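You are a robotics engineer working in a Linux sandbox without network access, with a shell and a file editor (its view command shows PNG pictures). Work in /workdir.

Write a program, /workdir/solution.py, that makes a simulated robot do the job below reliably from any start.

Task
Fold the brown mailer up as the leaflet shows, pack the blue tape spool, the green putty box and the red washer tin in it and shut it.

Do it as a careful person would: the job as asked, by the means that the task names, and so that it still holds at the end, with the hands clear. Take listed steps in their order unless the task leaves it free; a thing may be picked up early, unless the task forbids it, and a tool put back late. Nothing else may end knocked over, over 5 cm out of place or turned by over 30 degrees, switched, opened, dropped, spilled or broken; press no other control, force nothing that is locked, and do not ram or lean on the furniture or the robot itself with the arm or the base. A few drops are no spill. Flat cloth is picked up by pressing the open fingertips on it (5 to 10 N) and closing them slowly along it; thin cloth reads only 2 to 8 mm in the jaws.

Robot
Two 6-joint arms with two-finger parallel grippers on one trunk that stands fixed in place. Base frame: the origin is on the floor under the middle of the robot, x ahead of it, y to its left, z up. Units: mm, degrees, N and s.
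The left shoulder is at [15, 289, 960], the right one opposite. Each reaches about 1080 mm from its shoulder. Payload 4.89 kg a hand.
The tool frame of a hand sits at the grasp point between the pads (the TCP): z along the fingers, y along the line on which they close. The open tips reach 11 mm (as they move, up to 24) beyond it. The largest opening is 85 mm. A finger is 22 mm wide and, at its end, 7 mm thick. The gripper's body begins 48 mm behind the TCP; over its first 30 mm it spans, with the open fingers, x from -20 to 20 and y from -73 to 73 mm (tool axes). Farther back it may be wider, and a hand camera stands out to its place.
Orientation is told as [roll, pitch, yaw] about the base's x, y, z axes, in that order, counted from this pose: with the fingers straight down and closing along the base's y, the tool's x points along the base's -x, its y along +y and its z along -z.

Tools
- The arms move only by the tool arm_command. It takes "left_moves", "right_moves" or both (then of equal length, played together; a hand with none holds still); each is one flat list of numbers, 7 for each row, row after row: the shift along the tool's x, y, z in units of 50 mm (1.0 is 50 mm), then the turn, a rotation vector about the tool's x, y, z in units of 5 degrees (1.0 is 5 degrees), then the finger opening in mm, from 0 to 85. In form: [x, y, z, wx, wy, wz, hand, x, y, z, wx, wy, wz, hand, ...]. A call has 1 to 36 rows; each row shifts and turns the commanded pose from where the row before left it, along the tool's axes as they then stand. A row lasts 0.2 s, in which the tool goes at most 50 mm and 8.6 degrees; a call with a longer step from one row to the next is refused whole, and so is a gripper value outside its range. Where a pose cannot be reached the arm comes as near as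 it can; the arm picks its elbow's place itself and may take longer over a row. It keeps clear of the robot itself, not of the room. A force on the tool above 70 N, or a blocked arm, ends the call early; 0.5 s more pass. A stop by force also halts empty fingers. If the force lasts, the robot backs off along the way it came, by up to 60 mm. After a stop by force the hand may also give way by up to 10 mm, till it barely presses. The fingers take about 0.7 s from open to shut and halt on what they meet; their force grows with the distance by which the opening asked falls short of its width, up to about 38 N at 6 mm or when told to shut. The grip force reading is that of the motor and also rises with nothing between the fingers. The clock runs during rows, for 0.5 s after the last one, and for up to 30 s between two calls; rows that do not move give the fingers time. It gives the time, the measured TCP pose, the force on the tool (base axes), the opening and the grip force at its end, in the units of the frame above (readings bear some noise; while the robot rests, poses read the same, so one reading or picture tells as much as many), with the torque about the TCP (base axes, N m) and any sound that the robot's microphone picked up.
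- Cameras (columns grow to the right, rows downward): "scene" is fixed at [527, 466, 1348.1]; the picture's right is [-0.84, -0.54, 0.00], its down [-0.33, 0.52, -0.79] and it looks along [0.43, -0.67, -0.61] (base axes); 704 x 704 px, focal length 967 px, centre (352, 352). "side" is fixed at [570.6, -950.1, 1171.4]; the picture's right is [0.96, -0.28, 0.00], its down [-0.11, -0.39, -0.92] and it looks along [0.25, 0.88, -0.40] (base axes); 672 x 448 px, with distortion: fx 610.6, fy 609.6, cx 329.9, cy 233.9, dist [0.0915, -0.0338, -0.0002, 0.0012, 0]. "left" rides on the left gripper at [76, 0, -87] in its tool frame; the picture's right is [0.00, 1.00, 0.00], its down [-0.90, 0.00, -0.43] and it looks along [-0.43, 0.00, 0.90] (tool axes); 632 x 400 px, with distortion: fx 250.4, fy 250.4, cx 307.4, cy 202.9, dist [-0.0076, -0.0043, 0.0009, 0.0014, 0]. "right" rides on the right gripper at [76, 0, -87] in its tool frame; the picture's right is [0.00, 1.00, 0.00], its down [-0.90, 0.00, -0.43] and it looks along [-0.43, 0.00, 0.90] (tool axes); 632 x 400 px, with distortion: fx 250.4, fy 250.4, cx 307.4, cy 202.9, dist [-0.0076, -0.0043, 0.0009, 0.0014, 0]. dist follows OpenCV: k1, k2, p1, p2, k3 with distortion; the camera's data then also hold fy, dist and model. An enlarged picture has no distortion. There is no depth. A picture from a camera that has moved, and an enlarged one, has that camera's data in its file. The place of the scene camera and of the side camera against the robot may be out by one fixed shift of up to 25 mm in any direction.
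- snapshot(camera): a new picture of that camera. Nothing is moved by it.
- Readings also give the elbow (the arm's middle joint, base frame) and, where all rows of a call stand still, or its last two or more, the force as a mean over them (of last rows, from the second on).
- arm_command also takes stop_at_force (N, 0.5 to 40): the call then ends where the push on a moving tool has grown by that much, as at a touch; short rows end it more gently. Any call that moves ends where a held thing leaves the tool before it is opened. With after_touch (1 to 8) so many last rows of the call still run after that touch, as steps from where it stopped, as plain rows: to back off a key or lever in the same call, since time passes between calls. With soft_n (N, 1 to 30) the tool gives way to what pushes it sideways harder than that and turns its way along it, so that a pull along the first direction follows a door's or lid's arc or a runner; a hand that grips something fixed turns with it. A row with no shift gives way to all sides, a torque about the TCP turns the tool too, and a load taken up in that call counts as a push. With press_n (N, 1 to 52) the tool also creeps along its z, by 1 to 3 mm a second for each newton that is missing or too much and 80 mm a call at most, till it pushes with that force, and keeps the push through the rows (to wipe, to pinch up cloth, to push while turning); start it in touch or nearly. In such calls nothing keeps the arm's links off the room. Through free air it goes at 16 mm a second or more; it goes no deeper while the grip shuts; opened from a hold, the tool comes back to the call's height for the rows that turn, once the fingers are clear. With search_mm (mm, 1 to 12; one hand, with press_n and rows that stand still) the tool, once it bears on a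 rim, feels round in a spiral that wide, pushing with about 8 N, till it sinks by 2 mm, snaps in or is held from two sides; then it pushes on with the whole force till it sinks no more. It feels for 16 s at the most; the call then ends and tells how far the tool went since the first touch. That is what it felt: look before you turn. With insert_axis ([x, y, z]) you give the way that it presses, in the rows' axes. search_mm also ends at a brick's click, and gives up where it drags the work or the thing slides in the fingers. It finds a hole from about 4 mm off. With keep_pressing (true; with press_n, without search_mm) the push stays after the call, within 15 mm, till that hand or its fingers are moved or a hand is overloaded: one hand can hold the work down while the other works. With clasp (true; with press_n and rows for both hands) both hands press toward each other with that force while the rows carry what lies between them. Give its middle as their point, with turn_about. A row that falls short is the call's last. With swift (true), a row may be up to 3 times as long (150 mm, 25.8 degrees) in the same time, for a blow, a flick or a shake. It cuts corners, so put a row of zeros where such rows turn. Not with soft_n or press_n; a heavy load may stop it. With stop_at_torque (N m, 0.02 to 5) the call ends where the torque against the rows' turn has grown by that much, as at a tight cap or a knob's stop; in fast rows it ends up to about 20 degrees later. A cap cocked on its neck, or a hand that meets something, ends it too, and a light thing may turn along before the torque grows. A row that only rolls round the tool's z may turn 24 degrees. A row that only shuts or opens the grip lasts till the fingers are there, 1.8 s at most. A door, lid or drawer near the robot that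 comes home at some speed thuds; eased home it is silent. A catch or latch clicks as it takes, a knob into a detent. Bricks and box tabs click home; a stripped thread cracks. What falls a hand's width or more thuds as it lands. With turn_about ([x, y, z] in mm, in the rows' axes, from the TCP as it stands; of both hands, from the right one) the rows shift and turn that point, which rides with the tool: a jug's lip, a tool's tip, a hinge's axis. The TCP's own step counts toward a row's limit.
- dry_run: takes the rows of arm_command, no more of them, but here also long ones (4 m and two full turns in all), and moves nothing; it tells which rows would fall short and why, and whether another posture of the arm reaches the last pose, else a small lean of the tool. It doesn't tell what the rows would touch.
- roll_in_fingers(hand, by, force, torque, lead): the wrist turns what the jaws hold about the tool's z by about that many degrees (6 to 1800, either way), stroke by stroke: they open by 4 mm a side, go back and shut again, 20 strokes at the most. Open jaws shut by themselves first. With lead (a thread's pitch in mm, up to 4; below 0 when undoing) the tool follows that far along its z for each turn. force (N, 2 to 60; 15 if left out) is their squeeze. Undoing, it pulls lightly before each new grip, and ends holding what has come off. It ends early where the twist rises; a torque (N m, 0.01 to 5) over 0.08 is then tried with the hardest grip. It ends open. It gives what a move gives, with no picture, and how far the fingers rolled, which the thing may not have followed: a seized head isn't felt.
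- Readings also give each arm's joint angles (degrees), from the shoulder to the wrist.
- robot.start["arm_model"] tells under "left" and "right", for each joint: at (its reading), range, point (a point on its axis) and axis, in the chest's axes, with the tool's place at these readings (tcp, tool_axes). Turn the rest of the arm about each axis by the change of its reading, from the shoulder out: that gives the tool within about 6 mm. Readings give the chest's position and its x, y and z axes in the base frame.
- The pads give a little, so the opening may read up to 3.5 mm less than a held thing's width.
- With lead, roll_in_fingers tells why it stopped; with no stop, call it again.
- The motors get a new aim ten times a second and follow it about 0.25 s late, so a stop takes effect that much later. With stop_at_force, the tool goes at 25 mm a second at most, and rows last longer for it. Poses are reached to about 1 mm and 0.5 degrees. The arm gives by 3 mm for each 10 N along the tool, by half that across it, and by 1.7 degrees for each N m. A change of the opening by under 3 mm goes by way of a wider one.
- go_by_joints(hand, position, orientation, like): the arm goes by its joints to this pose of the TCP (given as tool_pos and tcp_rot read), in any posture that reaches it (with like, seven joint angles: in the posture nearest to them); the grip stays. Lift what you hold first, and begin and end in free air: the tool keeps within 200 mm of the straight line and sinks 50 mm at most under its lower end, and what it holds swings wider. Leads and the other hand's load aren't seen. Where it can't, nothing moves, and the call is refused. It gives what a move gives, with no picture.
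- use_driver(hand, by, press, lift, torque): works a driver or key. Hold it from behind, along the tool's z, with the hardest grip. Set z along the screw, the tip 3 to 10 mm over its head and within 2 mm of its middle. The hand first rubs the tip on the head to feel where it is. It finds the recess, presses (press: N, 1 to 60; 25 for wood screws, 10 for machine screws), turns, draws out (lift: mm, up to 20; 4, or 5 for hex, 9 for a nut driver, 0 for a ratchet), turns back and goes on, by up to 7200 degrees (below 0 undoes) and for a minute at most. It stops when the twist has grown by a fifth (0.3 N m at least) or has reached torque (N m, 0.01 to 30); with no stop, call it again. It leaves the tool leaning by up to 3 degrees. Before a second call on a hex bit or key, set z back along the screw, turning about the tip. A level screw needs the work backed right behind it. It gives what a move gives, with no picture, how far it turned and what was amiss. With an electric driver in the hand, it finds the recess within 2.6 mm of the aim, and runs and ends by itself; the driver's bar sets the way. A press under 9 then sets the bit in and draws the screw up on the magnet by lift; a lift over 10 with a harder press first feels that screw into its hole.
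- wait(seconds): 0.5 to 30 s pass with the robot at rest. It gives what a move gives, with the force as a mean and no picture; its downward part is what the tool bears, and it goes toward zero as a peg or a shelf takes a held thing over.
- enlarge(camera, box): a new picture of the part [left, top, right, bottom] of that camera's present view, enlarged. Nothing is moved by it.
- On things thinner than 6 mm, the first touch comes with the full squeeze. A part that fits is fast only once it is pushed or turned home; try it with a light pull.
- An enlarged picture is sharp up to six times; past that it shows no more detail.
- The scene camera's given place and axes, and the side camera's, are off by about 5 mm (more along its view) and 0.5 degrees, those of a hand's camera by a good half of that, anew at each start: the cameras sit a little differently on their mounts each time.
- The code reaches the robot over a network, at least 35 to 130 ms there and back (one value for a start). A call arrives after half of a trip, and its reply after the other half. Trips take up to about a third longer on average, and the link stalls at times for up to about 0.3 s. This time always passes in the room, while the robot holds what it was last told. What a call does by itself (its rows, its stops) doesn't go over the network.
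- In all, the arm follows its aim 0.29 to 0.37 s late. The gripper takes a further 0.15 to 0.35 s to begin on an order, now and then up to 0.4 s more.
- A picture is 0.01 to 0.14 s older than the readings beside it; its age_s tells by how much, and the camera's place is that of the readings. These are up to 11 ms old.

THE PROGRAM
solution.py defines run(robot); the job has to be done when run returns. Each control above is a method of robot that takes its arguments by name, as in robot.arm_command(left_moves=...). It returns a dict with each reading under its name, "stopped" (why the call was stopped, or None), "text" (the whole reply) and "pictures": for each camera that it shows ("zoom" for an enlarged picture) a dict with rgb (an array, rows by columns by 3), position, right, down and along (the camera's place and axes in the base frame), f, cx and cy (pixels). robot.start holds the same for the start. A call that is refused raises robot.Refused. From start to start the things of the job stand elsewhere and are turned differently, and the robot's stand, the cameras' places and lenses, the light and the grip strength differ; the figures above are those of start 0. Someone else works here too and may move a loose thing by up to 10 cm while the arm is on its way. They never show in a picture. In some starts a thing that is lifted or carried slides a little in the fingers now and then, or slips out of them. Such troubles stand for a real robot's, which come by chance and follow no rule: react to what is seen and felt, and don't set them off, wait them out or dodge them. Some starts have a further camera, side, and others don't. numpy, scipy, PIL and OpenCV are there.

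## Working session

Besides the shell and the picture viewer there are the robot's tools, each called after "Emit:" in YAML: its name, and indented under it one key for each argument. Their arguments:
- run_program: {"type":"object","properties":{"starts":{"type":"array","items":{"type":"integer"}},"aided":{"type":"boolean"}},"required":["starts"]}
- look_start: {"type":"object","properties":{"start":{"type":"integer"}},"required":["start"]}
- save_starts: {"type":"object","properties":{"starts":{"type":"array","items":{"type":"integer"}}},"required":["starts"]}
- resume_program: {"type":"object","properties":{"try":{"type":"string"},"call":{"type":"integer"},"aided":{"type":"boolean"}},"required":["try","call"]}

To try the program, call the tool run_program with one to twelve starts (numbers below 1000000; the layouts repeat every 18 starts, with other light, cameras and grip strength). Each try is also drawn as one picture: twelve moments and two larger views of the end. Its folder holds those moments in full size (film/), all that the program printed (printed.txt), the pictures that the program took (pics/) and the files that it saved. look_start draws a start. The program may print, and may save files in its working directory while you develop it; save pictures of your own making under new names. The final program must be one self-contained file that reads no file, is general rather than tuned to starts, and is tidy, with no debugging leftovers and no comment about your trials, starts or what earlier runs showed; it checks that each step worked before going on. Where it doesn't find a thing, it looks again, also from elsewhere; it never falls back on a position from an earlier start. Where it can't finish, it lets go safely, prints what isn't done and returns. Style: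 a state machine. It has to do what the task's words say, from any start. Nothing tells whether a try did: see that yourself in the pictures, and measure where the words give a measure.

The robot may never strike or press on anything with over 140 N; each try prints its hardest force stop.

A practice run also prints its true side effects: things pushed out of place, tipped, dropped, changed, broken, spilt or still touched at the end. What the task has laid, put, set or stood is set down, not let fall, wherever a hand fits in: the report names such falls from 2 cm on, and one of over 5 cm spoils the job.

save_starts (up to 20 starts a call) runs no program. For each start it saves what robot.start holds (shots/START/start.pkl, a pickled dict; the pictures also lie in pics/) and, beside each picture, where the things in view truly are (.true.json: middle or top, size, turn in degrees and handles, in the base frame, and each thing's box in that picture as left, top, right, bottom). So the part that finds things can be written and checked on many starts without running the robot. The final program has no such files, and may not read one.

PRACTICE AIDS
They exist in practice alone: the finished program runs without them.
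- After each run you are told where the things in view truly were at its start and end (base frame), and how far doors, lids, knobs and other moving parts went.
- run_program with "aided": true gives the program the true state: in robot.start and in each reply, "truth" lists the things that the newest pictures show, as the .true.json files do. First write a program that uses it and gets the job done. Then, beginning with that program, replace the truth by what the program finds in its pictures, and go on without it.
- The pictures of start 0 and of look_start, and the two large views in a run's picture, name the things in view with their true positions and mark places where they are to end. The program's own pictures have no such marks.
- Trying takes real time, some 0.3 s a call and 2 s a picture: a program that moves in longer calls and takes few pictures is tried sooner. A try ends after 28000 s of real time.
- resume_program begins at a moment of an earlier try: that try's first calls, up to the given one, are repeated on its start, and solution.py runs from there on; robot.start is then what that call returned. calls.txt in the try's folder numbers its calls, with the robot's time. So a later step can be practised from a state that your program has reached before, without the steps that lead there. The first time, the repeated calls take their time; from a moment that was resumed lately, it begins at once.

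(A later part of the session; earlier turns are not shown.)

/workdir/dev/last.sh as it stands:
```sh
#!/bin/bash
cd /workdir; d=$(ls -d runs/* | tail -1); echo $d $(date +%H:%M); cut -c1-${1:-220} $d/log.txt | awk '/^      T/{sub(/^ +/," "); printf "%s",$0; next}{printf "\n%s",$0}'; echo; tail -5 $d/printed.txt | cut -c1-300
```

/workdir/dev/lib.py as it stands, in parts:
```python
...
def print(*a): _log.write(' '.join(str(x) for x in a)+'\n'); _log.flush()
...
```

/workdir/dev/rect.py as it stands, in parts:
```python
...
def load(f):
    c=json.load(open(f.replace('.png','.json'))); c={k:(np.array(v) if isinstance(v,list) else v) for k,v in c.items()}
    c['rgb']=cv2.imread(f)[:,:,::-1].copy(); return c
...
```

View /workdir/m.png

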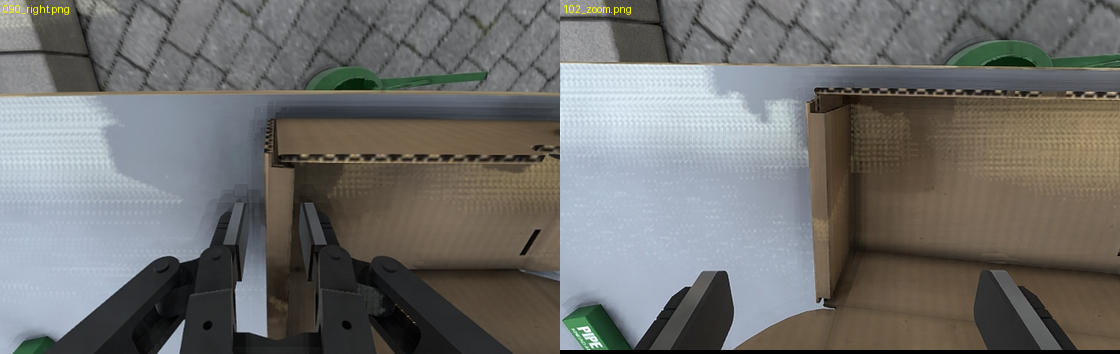

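```bash
cd /workdir; ls; ls dev runs | head -80; cat dev/lib.py
```

```text
dev
m.png
m_scene.png
pics
runs
shots
solution.py
start0
dev:
e1.py
e10.py
e11.py
e12.py
e13.py
e14.py
e15.py
e16.py
e17.py
e2.py
e3.py
e4.py
e5.py
e6.py
e7.py
e8.py
e9.py
l.sh
last.sh
lib.py
mk.sh
model.py
mont.py
rect.py
t1.py
t2.py
t3.py

runs:
002_start0
003_start0
004_start11
005_start11
006_start11
007_start11
008_start0
009_start0
010_start0
011_start0
012_start0
013_start0
014_start0
015_start0
016_start0
017_start0
018_start0
019_start0
020_start0
021_start0
022_start0
023_start0
024_start0
025_start0
026_start0
027_start0
import time, json, pickle, re
import numpy as np
from scipy.spatial.transform import Rotation as Rot
np.set_printoptions(precision=1, suppress=True, linewidth=200)
_log=open('log.txt','a')
def print(*a): _log.write(' '.join(str(x) for x in a)+'\n'); _log.flush()
R0 = np.diag([-1.0, 1.0, -1.0])
def V(*a): return np.array(a, float)
def unit(v): v=np.asarray(v,float); return v/np.linalg.norm(v)
def rx(a): return Rot.from_euler('x',a,degrees=True).as_matrix()
def ry(a): return Rot.from_euler('y',a,degrees=True).as_matrix()
def rz(a): return Rot.from_euler('z',a,degrees=True).as_matrix()
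def rpy2R(r): return Rot.from_euler('xyz', r, degrees=True).as_matrix() @ R0
def R2rpy(R): return Rot.from_matrix(R @ R0).as_euler('xyz', degrees=True)
H=('left','right')
class Abort(Exception): pass
def run(robot):
    try: main(robot)
    except Abort: print('ABORT')
class Bot:
    def __init__(s, robot):
        s.r=robot; s.last=robot.start; s.cmd={}; s.grip={}
        for h in H:
            s.sync(h); s.grip[h]=min(85,max(0,s.last[h+'_width']))
            if s.grip[h]<4: s.grip[h]=0
    def pose(s,h): return np.array(s.last[h+'_tool_pos'],float), rpy2R(s.last[h+'_tcp_rot'])
    def sync(s,h): s.cmd[h]=s.pose(h)
    def force(s,h): return np.array(s.last[h+'_ft_force'])
    def dense(s,W,step,turn):
        cur={h:s.cmd[h]+(s.grip[h],) for h in W}; out=[]
        for i in range(max(len(w) for w in W.values())):
            tg={}; k=1
            for h,w in W.items():
                p,R,g=w[min(i,len(w)-1)]
                tg[h]=(cur[h][0] if p is None else np.array(p,float),cur[h][1] if R is None else R,cur[h][2] if g is None else g)
                k=max(k,int(np.ceil(np.linalg.norm(tg[h][0]-cur[h][0])/step)),int(np.ceil(np.degrees(Rot.from_matrix(cur[h][1].T@tg[h][1]).magnitude())/turn)))
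            for j in range(1,k+1):
                f=j/k; out.append({h:(cur[h][0]+f*(tg[h][0]-cur[h][0]),cur[h][1]@Rot.from_rotvec(f*Rot.from_matrix(cur[h][1].T@tg[h][1]).as_rotvec()).as_matrix(),cur[h][2]+f*(tg[h][2]-cur[h][2])) for h in W})
            cur=tg
        return out
    def path(s, left=None, right=None, step=40, turn=8, **kw):
        W={h:w for h,w in (('left',left),('right',right)) if w}
        todo=s.dense(W,step,turn)
        while todo:
            part=todo[:36]; args={}; via={h:[s.cmd[h]]+[d[h][:2] for d in part] for h in W}
            for h in W:
                args[h+'_moves']=[float(x) for (p0,Ra),d in zip(via[h],part) for x in (*(Ra.T@(d[h][0]-p0)/50),*(np.degrees(Rot.from_matrix(Ra.T@d[h][1]).as_rotvec())/5),d[h][2])]
            s.last=s.r.arm_command(**args,**kw); why=s.last['stopped']
            for l in s.last["text"].split("\n"):
                if "sound" in l or "click" in l or "heard" in l: print("HEARD",l)
            if why:
                m=re.search(r'row (\d+)',why); i=int(m.group(1)) if m else len(part)
                for h in W:
                    s.sync(h); s.grip[h]=part[i-1][h][2]
                    if "row's line" in why:
                        pa,pb=via[h][i-1][0],via[h][i][0]; d=pb-pa
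                        s.cmd[h]=(pa+unit(d)*(unit(d)@(s.cmd[h][0]-pa)),via[h][i][1]) if np.linalg.norm(d)>1e-6 else via[h][i]
                if 'left the tool' in why:
                    print('(left the tool)',why); todo=s.dense({h:[d[h] for d in todo[i-1:]] for h in W},49,8.5); continue
                if 'stop_at_force' in kw: return s.last
                print('STOP',why); s.show(); raise Abort()
            sh=[l for l in s.last['text'].split('\n') if 'short by' in l]
            if sh: print('SHORT',sh); s.show(); raise Abort()
            for h in W: s.cmd[h]=part[-1][h][:2]; s.grip[h]=part[-1][h][2]
            todo=todo[36:]
        return s.last
    def go(s,h,p=None,R=None,g=None,**kw): return s.path(**{h:[(p,R,g)]},**kw)
    def show(s,tag='',hs=H):
        L=s.last
        print(tag,'t',L['t'],*[f"{h[0]}: {L[h+'_tool_pos']} {L[h+'_tcp_rot']} F{L[h+'_ft_force']} w{L[h+'_width']}" for h in hs], *[l for l in L['text'].split('\n') if 'sound' in l or 'short' in l or 'click' in l])
        if 'truth' in L: parts(L)
def parts(r,pr=True):
    T={t['name'].replace('brown mailer ',''):t for t in r['truth']}
    if pr: print('      T',T['brown mailer']['centre'],T['brown mailer']['yaw'],T['brown mailer']['tilt'],' '.join(''.join(w[0] for w in n.split())+'=%.0f'%t['now'] for n,t in sorted(T.items()) if 'now' in t and abs(t['now'])>=1))
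    return T
def C(a): return np.cos(np.radians(a))
def S(a): return np.sin(np.radians(a))
def axes(z,x): z=unit(z); x=unit(x-z*(x@z)); return np.c_[x,np.cross(z,x),z]
def tipl(w): return 24.2-57*(1-np.sqrt(1-((w/2-5)/57)**2))
def tframe(b):
    T=parts(b.last,0); c=V(*T['brown mailer']['centre']); c[2]=720; return c,rz(T['brown mailer']['yaw']+90)
SIDE={'left':1,'right':-1}
OTHER={'left':'right','right':'left'}
def side(s,roll): return rpy2R([-s*roll,0,0])
def fwhold(c,M,s,a,r=45,v=45,lean=25):
    Q=M@ry(a); return c+M@V(-54,s*v,1.5)+Q@V(-r,0,0),Q@axes(V(C(lean),-s*S(lean),0),V(0,s,0))
def earpose(c,M,s,f,e,wall=90,r=36,z=22,roll=None):
    # f=-1 front, +1 back
    R=M@side(s,roll or (45 if f>0 else 25)); off=np.interp(e,[0,60,90,120,150],[13,14,9,13,13])
    tp=V(f*(54+z/np.tan(np.radians(wall))),s*90,z)+r*V(-f*S(e),s*C(e),0)+off*V(f*C(e),s*S(e),0)
    return c+M@tp-24*R[:,2],R,0
def ang(b,n): return parts(b.last,0).get(n,{}).get('now')
def tippose(c,M,s,v,z,roll,w=0,u=0,finger=0):
    """middle of the tip (finger=0) or the pad face at the tip of the inner (+1) / outer (-1) finger at (v,z)"""
    R=M@side(s,roll); inward=-s*R[:,1]
    return c+M@V(u,s*v,z)-tipl(w)*R[:,2]-finger*w/2*inward,R,w
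def rolled(c,M,s,a):
    """frame with side s lifted by a degrees about the opposite hinge"""
    Q=M@rx(s*a); pv=V(0,-s*93.4,0); return c+M@pv-Q@pv,Q
def bwpush(c,M,a,dv=0,do=0):
    f=lambda *y:np.interp(a,[0,45,90,130,155,180],y)
    be=f(0,5,35,45,45,45); R=M@ry(-min(a,90))@axes(V(-S(be),C(be),f(.12,.15,.15,.05,0,0)),V(0,0,1)); r=f(100,100,85,50,44,44); off=f(13,13,13,13,9,6.5)+do
    tp=c+M@V(54+r*C(a)+off*S(a),-f(90,90,80,50,30,30)-dv,1.5+r*S(a)-off*C(a))
    return tp-24*R[:,2],R,0
def do_ear(b,c,M,h,f,top=150):
    s=SIDE[h]; P=lambda e:earpose(c,M,s,f,e,90,z=15 if f>0 else 20)
    p,R,g=P(0); p=p+M@V(f*25,0,0)
    b.path(**{h:[(p-120*R[:,2],R,0),(p,R,0)]+[P(x) for x in np.arange(0,top+1,7.5)]+[P(top)]*2}); b.last=b.r.wait(seconds=5); b.show('ear%d'%f,[h])
    b.path(**{h:[P(x) for x in np.arange(top,59,-15)]+[(P(60)[0]-70*R[:,2],R,0)]}); b.show('  rel',[])
def do_raise(b,c,M,h,hold):
    s=SIDE[h]; o=OTHER[h]
    T=lambda v,z,roll,w=0,f=0:tippose(c,M,s,v,z,roll,w,0,f)
    b.path(**{h:[T(250,100,50),T(250,16,50)]})
    b.path(**{o:[hold(*rolled(c,M,s,11))]},step=10,turn=3); b.show('rolled',[o])
    b.path(**{h:[T(195,16,50)]})
    b.path(**{o:[hold(c,M)],h:[T(197,20,50)]},step=10,turn=3); b.show('level',[h])
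    def one(a): r=np.interp(a,[15,45,90],[105,105,95]); return T(93.4+r*C(a)+9*S(a),1.5+r*S(a)-9*C(a),np.interp(a,[15,90],[50,30]))
    b.path(**{h:[one(x) for x in np.arange(15,91,7.5)]}); b.show('up',[h])
def do_nudge(b,c,M,h):
    s=SIDE[h]; R=M@rz(-s*10)@side(s,55)
    P=lambda u,v:(c+M@V(u,s*v,110)-24*R[:,2],R,0)
    b.path(**{h:[P(20,190),P(110,190),P(110,80)]}); b.path(**{h:[P(54+13-15,80)]},step=8); b.show('nudge',[h])
    b.path(**{h:[P(80,80)]},step=4); b.path(**{h:[P(90,190)]}); b.show('  rel',[])
```

```bash
cd /workdir; for f in e8 e13 e16 e14 e17; do echo "#### $f"; cat dev/$f.py; done; cat dev/mk.sh dev/l.sh
```

```text
#### e8
def main(robot):
    b=Bot(robot); h='left'; EDGE=622
    c=V(720,-198,720); M=rz(5); R=M@R0
    b.path(left=[(c+V(0,0,100),R,85),(c+V(0,0,18),R,85)],right=[(V(550,-520,950),None,None)])
    b.last=robot.arm_command(left_moves=[0,0,0,0,0,0,85]*5,press_n=10); b.show('press',[h]); b.sync(h)
    b.go(h,V(648,-170,b.cmd[h][0][2]),R0,step=5); b.show('drag',[h])
    c,M=tframe(b); b.go(h,b.cmd[h][0]+V(EDGE+35-c[0],0,0),step=5)
    b.go(h,V(650,-170,850)); b.show('up',[h])
    c,M=tframe(b)
    def hold(a,r,v=35):
        Q=M@ry(a); return c+M@V(-54,v,1.5)+Q@V(-r,0,0),Q@axes(V(1,0,0),V(0,1,0))
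    b.path(left=[hold(90,140)+(30,),hold(45,140)+(30,),hold(0,110)+(30,),hold(0,30)+(30,)])
    b.path(left=[hold(0,12.5)+(30,)],stop_at_force=3); b.show('in',[h])
    b.go(h,g=0); b.last=robot.wait(seconds=1); b.show('grip',[h])
    c=c+V(0,0,120); b.path(left=[hold(0,12.5)+(0,)],step=15); b.show('lift',[h])
    c=V(600,-170,840); M=np.eye(3); b.path(left=[hold(0,12.5)+(0,)],step=15); b.show('there',[h])
    def push(a,dv=0,do=0):
        f=lambda *y:np.interp(a,[0,45,90,130,155],y)
        be=f(0,5,35,45,45); R=M@ry(-min(a,90))@axes(V(-S(be),C(be),f(.12,.15,.15,.05,0)),V(0,0,1)); r=f(100,100,85,55,50); off=f(13,13,13,14,7)+do
        tp=c+M@V(54+r*C(a)+off*S(a),-f(90,90,80,65,65)-dv,1.5+r*S(a)-off*C(a))
        return tp-24*R[:,2],R,0
    b.path(right=[push(90,200),push(45,150),push(0,80,30),push(0,0,30)]); b.show('under')
    robot.snapshot(camera='side')
    for lo,hi in ((0,30),(30,60),(60,90),(90,130),(130,155)):
        b.path(right=[push(x) for x in np.arange(lo,hi+1,5)]); b.last=robot.wait(seconds=0.5); b.show(hi)
    robot.snapshot(camera='side')
    b.path(right=[push(x) for x in np.arange(155,59,-10)]+[push(60,120)]); b.last=robot.wait(seconds=1); b.show('rel')
    robot.snapshot(camera='side')
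#### e13
def main(robot):
    b=Bot(robot); h='left'; EDGE=622
    c=V(EDGE+35,-170,720); M=np.eye(3)
    b.path(left=[fwhold(c+V(0,0,40),M,1,0,12.5,35,0)+(0,),fwhold(c,M,1,0,12.5,35,0)+(0,)],step=15); b.show('down',[h])
    b.path(left=[(None,None,20),fwhold(c,M,1,0,50,35,0)+(20,),fwhold(c,M,1,0,50)+(20,),(None,None,0)],step=15); b.last=robot.wait(seconds=.5); b.show('regrip',[h])
    b.path(right=[bwpush(c,M,60,100),bwpush(c,M,60)])
    for top in (155,163,170,178):
        b.path(right=[bwpush(c,M,x) for x in np.linspace(60,top,16)]); b.last=robot.wait(seconds=0.6); b.show(top,['right'])
        b.path(right=[bwpush(c,M,x) for x in np.linspace(top,60,12)]); b.show('  rel',[]); b.last=robot.wait(seconds=10); b.show('  wait',[])
#### e16
def main(robot):
    b=Bot(robot); c,M=tframe(b)
    for top,hold in ((168,10),(168,30),(168,.5),(168,.5),(168,.5)):
        b.path(right=[bwpush(c,M,x) for x in np.linspace(75,top,12)]); b.last=robot.wait(seconds=hold); b.show((top,hold),['right'])
        b.path(right=[bwpush(c,M,x) for x in np.linspace(top,75,9)]); b.show('  rel',[])
#### e14
def main(robot):
    b=Bot(robot); h='right'; s=-1; c,M=tframe(b)
    b.path(right=[bwpush(c,M,75,150)]); b.show('away',[])
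    for lo,hi in ((0,45),(45,85),(85,105),(105,91)):
        b.path(left=[fwhold(c,M,1,a,50)+(0,) for a in np.linspace(lo,hi,8)]); b.show(hi,['left'])
    c=c+V(30,0,0); b.path(left=[fwhold(c,M,1,91,50)+(0,)],step=10); c,M=tframe(b)
    do_ear(b,c,M,h,-1,152); do_ear(b,c,M,h,1,156); do_nudge(b,c,M,h)
    do_raise(b,c,M,h,lambda c,M:fwhold(c,M,1,91,50)+(0,))
    c,M=tframe(b)
    T=lambda v,z,roll,w=0,f=0:tippose(c,M,s,v,z,roll,w,0,f)
    W=46
    def two(a): r=38; return T(92-r*S(a)+9*C(a),59.5+r*C(a)+np.interp(a,[0,70],[0,4]),np.interp(a,[0,60,120],[30,30,15]),W,1)
    b.path(right=[two(0),two(0),two(0)]); b.show('open',[h])
    for lo,hi in ((0,90),(90,120)):
        b.path(right=[two(x) for x in np.arange(lo,hi+1,7.5)]); b.show(hi,[h])
    for v,z,roll,w in ((58,32,8,40),(64,22,0,32),(72,16,0,24),(78,14,0,18),(82,14,0,14),(85,14,0,10.5)):
        b.path(right=[T(v,z,roll,w,1)],step=5); b.show(w,[h])
    robot.snapshot(camera='right')
    b.path(right=[T(90,14,0,30)]); b.last=robot.wait(seconds=.6); b.show('off',[h])
    robot.snapshot(camera='right')
#### e17
def main(robot):
    b=Bot(robot); h='right'; s=-1; c,M=tframe(b)
    print(b.last['text'][-600:], list(b.last.keys()))
    T=lambda v,z,roll,w=0,f=0:tippose(c,M,s,v,z,roll,w,0,f)
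    b.path(right=[T(90,75,0,30),T(88,75,0,0)]); b.show('above',[h])
    for z in (62,59,56,53):
        b.path(right=[T(88,z,0)],step=5); b.show(z,[h]); print(b.last['text'][-200:].replace('\n','|'))
    b.path(right=[T(88,100,0)]); b.show('off',[h])
    b.path(right=[T(40,120,-10,85)],left=[(None,None,30),(b.cmd['left'][0]+V(0,60,100),None,30)]); b.last=robot.wait(seconds=5); b.show('free',[])
    robot.enlarge(camera='right',box=[150,50,450,300])
#!/bin/bash
cd /workdir/dev; cat lib.py "$@" > ../solution.py
cd /workdir; dev/last.sh ${1:-230}; d=$(ls -d runs/* | tail -1); ls $d/pics | grep png | tail -3 | xargs; tail -2 $d/calls.txt | xargs
```

```bash
cd /workdir; cat dev/model.py; cat dev/rect.py dev/mont.py dev/last.sh; ls runs/027_start0 runs/027_start0/film; cat runs/027_start0/calls.txt | tail -50; python3 -c "
import json;d=json.load(open('shots/0/pics/000_scene.true.json'));print(json.dumps(d)[:4500])" 2>/dev/null || ls shots/0 shots/0/pics
```

```text
"""offline model: arms, hands, card"""
import pickle, numpy as np, cv2
from scipy.spatial.transform import Rotation as Rot
np.set_printoptions(precision=1, suppress=True, linewidth=200)
R0 = np.diag([-1.0, 1.0, -1.0])
def V(*a): return np.array(a, float)
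def unit(v): v=np.asarray(v,float); return v/np.linalg.norm(v)
def axr(a,d):
    t=np.radians(d); K=np.array([[0,-a[2],a[1]],[a[2],0,-a[0]],[-a[1],a[0],0]]); return np.eye(3)+np.sin(t)*K+(1-np.cos(t))*K@K
def rx(a): return axr((1,0,0),a)
def ry(a): return axr((0,1,0),a)
def rz(a): return axr((0,0,1),a)
def rpy2R(r): return rz(r[2])@ry(r[1])@rx(r[0])@R0
def R2rpy(R): return Rot.from_matrix(R @ R0).as_euler('xyz', degrees=True)
ST=pickle.load(open('/workdir/shots/0/start.pkl','rb'))
class Arm:
    def __init__(s,h):
        m=ST['arm_model'][h]; I=[0,1,3,4,5,6]; s.h=h
        s.q0=np.array(m['at'])[I]; s.rng=np.array(m['range'])[I]; s.P=np.array(m['point'])[I]+V(0,0,960); s.A=np.array([unit(m['axis'][i]) for i in I])
        s.p=np.array(m['tcp'])+V(0,0,960); s.R=np.array(m['tool_axes']).T
    def fk(s,q):
        R=np.eye(3); t=np.zeros(3); P=[];A=[]
        for i in range(6):
            P.append(R@s.P[i]+t); A.append(R@s.A[i])
            Q=axr(s.A[i],q[i]-s.q0[i]); t=t+R@(s.P[i]-Q@s.P[i]); R=R@Q
        return R@s.p+t,R@s.R,np.array(P),np.array(A)
    def ik(s,p,R,q=None):
        q=(s.q0 if q is None else q).copy()
        for it in range(100):
            pc,Rc,P,A=s.fk(q); e=np.r_[p-pc,200*Rot.from_matrix(R@Rc.T).as_rotvec()]
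            if np.linalg.norm(e)<0.05: break
            J=np.vstack([np.cross(A,pc-P).T,200*A.T]); dq=np.degrees(np.linalg.solve(J.T@J+25*np.eye(6),J.T@e))
            dq*=min(1,12/np.abs(dq).max()); q=np.clip(q+dq,s.rng[:,0],s.rng[:,1])
        return q,np.linalg.norm(e)
    def caps(s,q):
        p,R,P,A=s.fk(q); z=R[:,2]
        w3=p-242*z; a2=A[1]*np.sign(A[1]@(P[1]-P[0]))
        d5=unit(w3-P[4]); a4=unit(P[4]-P[3])
        sh=P[1]; el_f=P[2]; el=el_f+a2*((sh-el_f)@a2)
        return [(sh,el,55),(el+a2*10,el_f-a2*0,58),(el_f,P[3],42),(P[3]-a4*20,P[3]+a4*60,41),(P[4]-d5*20,P[4]+d5*45,41),(P[3],P[4],40),(w3-z*20,p-135*z,41)]
ARM={h:Arm(h) for h in ('left','right')}
def tip(w): return 24.2-57*(1-np.sqrt(1-((w/2-5)/57)**2))
def prism(poly,hx,x0=0): return np.array([(x0+sx*hx,y,z) for y,z in poly for sx in (-1,1)],float)
def link(a,b,r): 
    return [tuple(np.array(c)+r*V(np.cos(t),np.sin(t))) for c in (a,b) for t in np.arange(8)*np.pi/4]
def hand_parts(w):
    t=tip(w); y=w/2; out={}
    k=np.interp(w,[0,40,85],[0,1,2]); dr=V(np.interp(w,[0,40,85],[57,62,64]),np.interp(w,[0,40,85],[-65,-75,-90]))
    for s,n in ((1,'+'),(-1,'-')):
        m=lambda P:[(s*a,b) for a,b in P]
        out['pad'+n]=prism(m([(y,t),(y+7,t),(y+7,t-38),(y,t-38)]),11)
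        out['fol'+n]=prism(m([(y+6,t-7),(y+11,t-7),(y+13,t-11),(y+13,t-40),(y+6,t-40)]),8)
        out['elb'+n]=prism(m(link((y+7,t-43.5),(y+25,t-51),6)),13.5)
        out['cpl'+n]=prism(m(link((y+25,t-51),dr,6)),13.5)
        out['spr'+n]=prism(m(link((y+7,t-43.5),(13,-79),6)),18)
        out['drv'+n]=prism(m(link((31,-86),dr,7)),6)
    out['palm']=prism([(-22,-49),(22,-49),(43,-85),(37,-101),(-37,-101),(-43,-85)],15)
    out['body']=np.array([(38*np.cos(a),38*np.sin(a),z) for a in np.arange(12)*np.pi/6 for z in (-100,-175)])
    out['box']=prism([(-20,-84),(20,-84),(20,-123),(-20,-123)],12,-42)
    out['cam']=np.array([(x,yy,z) for x,z in ((65,-94),(86,-84),(99,-108),(78,-118)) for yy in (-13,13)],float)
    out['stalk']=np.array([(x,yy,z) for x,z in ((38,-128),(38,-117),(70,-104),(74,-113)) for yy in (-5,5)],float)
    return out
from scipy.spatial import ConvexHull
from functools import lru_cache
@lru_cache(None)
def hand_hulls(w):
    out={}
    for n,P in hand_parts(w).items():
        Hh=ConvexHull(P); E=np.unique(np.round(Hh.equations,5),axis=0); pts=[P]
        for sx in Hh.simplices:
            for i,j in ((0,1),(1,2),(0,2)):
                a,b=P[sx[i]],P[sx[j]]; k=int(np.linalg.norm(a-b)/8)
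                if k: pts.append(a+(b-a)*np.linspace(0,1,k+2)[1:-1,None])
        out[n]=(P,E,np.unique(np.round(np.vstack(pts),1),axis=0))
    return out
def hand_dist(p,R,w,pts,skip=()):
    L=(pts-p)@R; res={}
    for n,(P,E,S) in hand_hulls(int(round(w))).items():
        if n[:3] in skip: continue
        res[n]=(L@E[:,:3].T+E[:,3]).max(1).min()
    return res
def hand_pts(p,R,w): return np.vstack([S for P,E,S in hand_hulls(int(round(w))).values()])@R.T+p
def seg_pts(a,b): return a+(b-a)*np.linspace(0,1,int(np.linalg.norm(b-a)/15)+2)[:,None]
# card: name: parent, pivot (u,v), axis, outline
def mir(P,su=1,sv=1): return [(su*u,sv*v) for u,v in P]
EAR=[(57.5,90),(109.5,90),(108.5,116),(94,140),(60,140),(57.5,137)]
WING=[(114,82.4),(115,92),(125,108),(140,122),(158,131),(194,131),(210,82.4)]
CARD={'base':(None,None,None,[(-54,-93.4),(54,-93.4),(54,93.4),(-54,93.4)]),
 'fw':('base',(-54,0),(0,1,0),[(-54,-90),(-54,90),(-111.5,90),(-111.5,-90)]),
 'bw':('base',(54,0),(0,-1,0),[(54,-90),(54,90),(111.3,90),(111.3,-90)]),
 'l':('bw',(111.3,0),(0,-1,0),[(111.3,-82.4),(111.3,82.4),(216.3,82.4),(216.3,-82.4)]),
 'tf':('l',(216.3,0),(0,-1,0),[(216.3,-77.5),(216.3,77.5),(250,77.5),(262,72),(268,60),(268,-60),(262,-72),(250,-77.5)])}
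for s,n in ((1,'l'),(-1,'r')):
    ax=(s,0,0)
    CARD[n+'fe']=('fw',(0,s*90),ax,mir(EAR,-1,s)); CARD[n+'be']=('bw',(0,s*90),ax,mir(EAR,1,s))
    CARD[n+'ow']=('base',(0,s*93.4),ax,mir([(-55,93.4),(55,93.4),(55,151.4),(-55,151.4)],1,s))
    CARD[n+'wt']=(n+'ow',(0,s*151.4),ax,mir([(-51.3,151.4),(51.3,151.4),(51.3,158.3),(-51.3,158.3)],1,s))
    CARD[n+'iw']=(n+'wt',(0,s*158.3),ax,mir([(-51.3,158.3),(51.3,158.3),(48,214),(37,217),(-37,217),(-48,214)],1,s))
    CARD[n+'lw']=('l',(0,s*82.4),ax,mir(WING,1,s))
def card_tf(ang):
    T={}
    for n,(par,pv,ax,P) in CARD.items():
        if par is None: T[n]=(np.eye(3),V(0,0,1.5)); continue
        R,t=T[par]; Q=axr(ax,ang.get(n,0)); c=V(*pv,0); T[n]=(R@Q,t+R@(c-Q@c))
    return T
def _samples(P):
    P=np.array(P,float); pts=[seg for i in range(len(P)) for seg in P[i]+(P[(i+1)%len(P)]-P[i])*np.linspace(0,1,int(np.linalg.norm(P[(i+1)%len(P)]-P[i])/3)+2)[:-1,None]]
    for u in np.arange(P[:,0].min(),P[:,0].max(),6):
        for v in np.arange(P[:,1].min(),P[:,1].max(),6):
            if cv2.pointPolygonTest(P.astype(np.float32),(float(u),float(v)),False)>0: pts.append((u,v))
    return np.c_[np.array(pts),np.zeros(len(pts))]
CS={n:_samples(c[3]) for n,c in CARD.items()}
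def card_pts(ang,c=V(0,0,0),M=np.eye(3)): return {n:(CS[n]@R.T+t)@M.T+c for n,(R,t) in card_tf(ang).items()}
def clearance(hands,ang,c,M=np.eye(3),lim=8,qs=None,edge=None):
    """hands: {h:(p,R,w)} world.  returns list of (dist,what)"""
    out=[]; C=card_pts(ang,c,M); caps={}; qs={} if qs is None else qs
    for h,(p,R,w) in hands.items():
        q,e=ARM[h].ik(p,R,qs.get(h)); qs[h]=q; caps[h]=ARM[h].caps(q)
        if e>1: out.append((-e,h[0]+' REACH '+str(np.round(q))))
        for n,P in C.items():
            d=hand_dist(p,R,w,P); k=min(d,key=d.get)
            if d[k]-1.5<lim: out.append((d[k]-1.5,f'{h[0]}.{k}/{n}'))
            dd=min(np.linalg.norm(P[::5,None]-seg_pts(a,b),axis=2).min()-r for a,b,r in caps[h][2:])
            if dd<lim+10: out.append((dd,f'{h[0]}.arm/{n}'))
        for n,(P,E,S) in hand_hulls(int(round(w))).items():
            W=S@R.T+p
            if edge is not None: W=W[W[:,0]>edge]
            if len(W) and W[:,2].min()-720<lim and n[:3]!='pad': out.append((W[:,2].min()-720,f'{h[0]}.{n}/table'))
        for a,b,r in caps[h]:
            W=seg_pts(a,b); W=W[W[:,0]+r>(edge or 0)]
            if len(W) and W[:,2].min()-r-720<lim+10: out.append((W[:,2].min()-r-720,f'{h[0]}.arm/table'))
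    if len(hands)==2:
        l,r=hands['left'],hands['right']
        d=hand_dist(*l,hand_pts(*r)); k=min(d,key=d.get); dm=d[k]; wh='hand/hand '+k
        for h,o in (('left',r),('right',l)):
            for a,b,rr in caps[h]:
                x=min(hand_dist(*o,seg_pts(a,b)).values())-rr
                if x<dm: dm,wh=x,h[0]+'.arm/hand'
        for a,b,ra in caps['left']:
            for a2,b2,rb in caps['right']:
                x=np.linalg.norm(seg_pts(a,b)[:,None]-seg_pts(a2,b2),axis=2).min()-ra-rb
                if x<dm: dm,wh=x,'arm/arm'
        if dm<lim+30: out.append((dm,wh))
    return sorted(out)
def fmt(o): return ' '.join(f'{w}:{d:.0f}' for d,w in o)
def draw(hands,ang,c,M=np.eye(3),views=((0,0),(90,0),(0,90),(-40,30)),S=1.0,size=400,qs=None):
    ims=[]; polys=[]
    for n,(R,t) in card_tf(ang).items(): polys.append(((np.c_[np.array(CARD[n][3]),np.zeros(len(CARD[n][3]))]@R.T+t)@M.T+c,(90,150,200),0))
    for h,(p,R,w) in hands.items():
        col=(200,120,80) if h=='left' else (90,170,90)
        for n,P in hand_parts(w).items(): polys.append((P@R.T+p,col,0))
        q,e=ARM[h].ik(p,R,(qs or {}).get(h))
        for a,b,r in ARM[h].caps(q)[2:]: polys.append((np.array([a,b]),col,r))
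    for az,el in views:
        d=rz(az)@ry(el)@V(1,0,0); r=rz(az)@V(0,-1,0); u=np.cross(r,d); im=np.full((size,size,3),255,np.uint8)
        pr=lambda P:np.int32(np.c_[(P-c-V(0,0,90))@r*S+size/2,-(P-c-V(0,0,90))@u*S+size/2])
        for P,col,rad in sorted(polys,key=lambda x:-(x[0]@d).mean()):
            o=im.copy(); Q=pr(P)
            if rad: cv2.line(o,tuple(Q[0]),tuple(Q[1]),col,int(2*rad*S)); im=cv2.addWeighted(o,.35,im,.65,0)
            else:
                Hh=cv2.convexHull(Q); cv2.fillPoly(o,[Hh],col); im=cv2.addWeighted(o,.6,im,.4,0); cv2.polylines(im,[Hh],True,(0,0,0),1)
        ims.append(im)
    return np.hstack(ims)
def grip(panel,ang,c,M,uv,d,flip=1):
    R,t=card_tf(ang)[panel]; z=V(np.cos(np.radians(d)),np.sin(np.radians(d)),0); y=V(0,0,flip)
    return c+M@(R@V(*uv,0)+t), M@R@np.c_[np.cross(y,z),y,z]
def track(h,poses,q=None):
    """follow poses from the start posture; returns joint lists"""
    A=ARM[h]; q=A.q0.copy() if q is None else q; out=[]
    for p,R in poses:
        p0,R0_,_,_=A.fk(q); rv=Rot.from_matrix(R0_.T@R).as_rotvec()
        for f in np.linspace(0,1,int(np.linalg.norm(rv)/0.3)+2)[1:]: q,e=A.ik(p0+f*(p-p0),R0_@Rot.from_rotvec(f*rv).as_matrix(),q)
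        out.append((q,e))
    return out
def scan(tag,seq,lim=6,ok=(),edge=None,q0=None):
    """seq: list of (label,hands,ang,c,M); prints the worst clearance per pair"""
    qs={h:(q0 or {}).get(h) if (q0 or {}).get(h) is not None else track(h,[seq[0][1][h][:2]])[-1][0] for h in seq[0][1]}; worst={}; Q={h:[] for h in qs}
    for lab,hands,ang,c,M in seq:
        for d,w in clearance(hands,ang,c,M,lim=lim,qs=qs,edge=edge):
            w=w.split(' [')[0]
            if any(k in w for k in ok): continue
            if w not in worst or d<worst[w][0]: worst[w]=(d,lab)
        for h in qs: Q[h].append(qs[h].copy())
    mar={h[0]:int(np.minimum(np.array(Q[h])-ARM[h].rng[:,0],ARM[h].rng[:,1]-np.array(Q[h])).min()) for h in qs}
    sing={h[0]:int(np.abs(np.array(Q[h])[:,4]).min()) for h in qs}
    print(tag,'margin',mar,'q5',sing,' '.join(f'{w}:{d:.0f}@{l}' for w,(d,l) in sorted(worst.items(),key=lambda x:x[1][0])[:8]))
    return qs
def C(a): return np.cos(np.radians(a))
def S(a): return np.sin(np.radians(a))
import json,sys,cv2,numpy as np
def load(f):
    c=json.load(open(f.replace('.png','.json'))); c={k:(np.array(v) if isinstance(v,list) else v) for k,v in c.items()}
    c['rgb']=cv2.imread(f)[:,:,::-1].copy(); return c
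def project(c,P):
    d=P-c['position']; z=d@c['along']; x=(d@c['right'])/z; y=(d@c['down'])/z
    if 'dist' in c:
        k1,k2,p1,p2,k3=c['dist']; r=x*x+y*y; k=1+k1*r+k2*r*r+k3*r**3
        x,y=x*k+2*p1*x*y+p2*(r+2*x*x),y*k+p1*(r+2*y*y)+2*p2*x*y
    return np.stack([c['f']*x+c['cx'],c.get('fy',c['f'])*y+c['cy']],-1)
def rect(c,o,yaw,ur,vr,s,z=723):
    u=np.arange(ur[0],ur[1],1/s); v=np.arange(vr[0],vr[1],1/s)
    Vv,U=np.meshgrid(v,u); a=np.radians(yaw)
    P=np.stack([o[0]+U*np.cos(a)-Vv*np.sin(a),o[1]+U*np.sin(a)+Vv*np.cos(a),U*0+z],-1)
    q=project(c,P).astype(np.float32)-0.5
    return cv2.remap(c['rgb'],q[...,0],q[...,1],cv2.INTER_CUBIC)
if __name__=='__main__':
    c=load(sys.argv[1]); s=3
    im=rect(c,(720,-198),5,(-130,290),(-240,240),s).copy()
    for u in range(-120,290,20):
        for v in range(-240,240,20): cv2.circle(im,((v+240)*s,(u+130)*s),1,(255,0,0),-1)
        cv2.putText(im,str(u),(0,(u+130)*s+4),0,0.4,(255,255,0))
    for v in range(-240,240,20): cv2.putText(im,str(v),((v+240)*s-10,12),0,0.4,(255,255,0))
    cv2.imwrite('/workdir/m.png',im[:,:,::-1])
import sys
from PIL import Image, ImageDraw
def mont(fs,cols,w,out='/workdir/m.png'):
    ims=[Image.open(f).convert('RGB') for f in fs]
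    h=max(int(w*i.size[1]/i.size[0]) for i in ims)
    M=Image.new('RGB',(cols*w,h*((len(ims)+cols-1)//cols)))
    for k,(f,i) in enumerate(zip(fs,ims)):
        j=i.resize((w,int(w*i.size[1]/i.size[0])),Image.LANCZOS)
        ImageDraw.Draw(j).text((3,3),f.split('/')[-1],fill=(255,255,0))
        M.paste(j,((k%cols)*w,(k//cols)*h))
    M.save(out)
if __name__=='__main__': mont(sys.argv[3:],int(sys.argv[1]),int(sys.argv[2]))
#!/bin/bash
cd /workdir; d=$(ls -d runs/* | tail -1); echo $d $(date +%H:%M); cut -c1-${1:-220} $d/log.txt | awk '/^      T/{sub(/^ +/," "); printf "%s",$0; next}{printf "\n%s",$0}'; echo; tail -5 $d/printed.txt | cut -c1-300
runs/027_start0:
calls.txt
film
film.png
log.txt
pics
printed.txt
solution.py

runs/027_start0/film:
00_77s.png
01_83s.png
02_90s.png
03_104s.png
04_113s.png
05_121s.png
06_128s.png
07_135s.png
08_142s.png
09_159s.png
10_170s.png
11_170s.png
26 51.9 s wait
27 54.5 s arm_command
28 59.0 s arm_command
29 60.1 s wait
30 62.2 s arm_command
31 66.0 s arm_command
32 76.6 s wait
33 79.2 s arm_command
34 80.7 s arm_command
35 83.1 s arm_command
36 85.3 s arm_command
37 87.6 s arm_command
38 89.9 s arm_command
39 91.1 s arm_command
40 98.2 s arm_command
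41 103.7 s wait
42 106.2 s arm_command
43 113.1 s arm_command
44 118.6 s wait
45 121.2 s arm_command
46 123.5 s arm_command
47 125.8 s arm_command
48 127.8 s arm_command
49 129.1 s arm_command
50 130.9 s arm_command
51 132.4 s arm_command
52 133.5 s arm_command
53 134.9 s arm_command
54 137.9 s arm_command
55 139.2 s arm_command
56 142.5 s arm_command
57 144.1 s arm_command
58 145.2 s arm_command
59 146.3 s arm_command
60 148.0 s arm_command
61 149.6 s arm_command
62 151.3 s arm_command
63 152.8 s arm_command
64 152.9 s snapshot
65 155.0 s arm_command
66 156.2 s wait
67 158.1 s arm_command
68 159.4 s arm_command
69 160.3 s arm_command
70 161.2 s arm_command
71 162.0 s arm_command
72 163.1 s arm_command
73 164.8 s arm_command
74 170.4 s wait
75 170.5 s enlarge
{"time_s": 0.0, "things": [{"name": "brown mailer", "centre": [720.0, -198.0, 721.0], "size": [186.0, 108.0, 3.0], "yaw": -85.0, "tilt": 0, "foot_top_z": [720.0, 723.0], "box": [472, 361, 631, 524]}, {"name": "blue tape spool", "centre": [920.0, 23.0, 728.0], "size": [52.0, 52.0, 16.0], "yaw": -78.0, "tilt": 0, "foot_top_z": [720.0, 736.0], "box": [213, 465, 276, 521]}, {"name": "brown mailer inside", "top": [724.0, -198.0, 723.0], "size": [142.0, 81.0], "yaw": -85.0}, {"name": "green putty box", "centre": [873.0, -464.0, 729.0], "size": [85.0, 30.0, 18.0], "yaw": 18.0, "tilt": 0, "foot_top_z": [720.0, 738.0], "box": [496, 232, 574, 268]}, {"name": "red washer tin", "centre": [1035.0, 33.0, 728.0], "size": [46.0, 46.0, 16.0], "yaw": 89.0, "tilt": 0, "foot_top_z": [720.0, 736.0], "box": [109, 426, 163, 473]}, {"name": "brown mailer right front ear", "centre": [648.0, -319.0, 721.0], "handles": [[654.0, -337.0, 721.0]], "moves": "turns", "axis": [-1.0, -0.09, 0.0], "pivot": [644.0, -295.0, 721.0], "now": -0.0, "shut_open":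 [90.0, 0.0]}, {"name": "brown mailer right inner wall", "centre": [736.0, -384.0, 721.0], "handles": [[738.0, -405.0, 721.0]], "moves": "turns", "axis": [-1.0, -0.09, 0.0], "pivot": [734.0, -356.0, 721.0], "now": 0.0, "shut_open": [90.0, 0.0], "box": [567, 300, 674, 349]}, {"name": "brown mailer right wall top", "centre": [733.0, -353.0, 721.0], "moves": "turns", "axis": [-1.0, -0.09, 0.0], "pivot": [733.0, -349.0, 721.0], "now": 0.0, "shut_open": [90.0, 0.0], "box": [565, 327, 645, 353]}, {"name": "brown mailer right outer wall", "centre": [731.0, -320.0, 721.0], "moves": "turns", "axis": [-1.0, -0.09, 0.0], "pivot": [728.0, -291.0, 721.0], "now": -0.0, "shut_open": [90.0, 0.0], "box": [544, 329, 643, 386]}, {"name": "brown mailer left inner wall", "centre": [704.0, -13.0, 721.0], "handles": [[702.0, 8.0, 721.0]], "moves": "turns", "axis": [1.0, 0.09, 0.0], "pivot": [706.0, -41.0, 721.0], "now": 0.0, "shut_open": [90.0, 0.0], "box": [421, 531, 567, 631]}, {"name": "brown mailer front wall", "centre": [638.0, -206.0, 721.0], "moves": "turns", "axis": [-0.09, 1.0, 0.0], "pivot": [666.0, -203.0, 721.0], "now": -0.0, "shut_open": [90.0, 0.0], "box": [596, 429, 699, 547]}, {"name": "brown mailer left front ear", "centre": [629.0, -92.0, 721.0], "handles": [[631.0, -74.0, 721.0]], "moves": "turns", "axis": [1.0, 0.09, 0.0], "pivot": [629.0, -116.0, 721.0], "now": -0.0, "shut_open": [90.0, 0.0], "box": [582, 521, 663, 583]}, {"name": "brown mailer left wall top", "centre": [707.0, -44.0, 721.0], "moves": "turns", "axis": [1.0, 0.09, 0.0], "pivot": [707.0, -48.0, 721.0], "now": 0.0, "shut_open": [90.0, 0.0], "box": [446, 526, 569, 577]}, {"name": "brown mailer left outer wall", "centre": [709.0, -76.0, 721.0], "moves": "turns", "axis": [1.0, 0.09, 0.0], "pivot": [712.0, -105.0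, 721.0], "now": -0.0, "shut_open": [90.0, 0.0], "box": [444, 479, 594, 575]}, {"name": "brown mailer right back ear", "centre": [811.0, -305.0, 721.0], "handles": [[809.0, -323.0, 721.0]], "moves": "turns", "axis": [-1.0, -0.09, 0.0], "pivot": [811.0, -281.0, 721.0], "now": 0.0, "shut_open": [90.0, 0.0], "box": [490, 325, 554, 361]}, {"name": "yellow screen", "centre": [787.0, 305.0, 741.0], "size": [16.0, 16.0, 26.0], "yaw": -90.0, "tilt": 0, "foot_top_z": [728.0, 754.0]}]}
```

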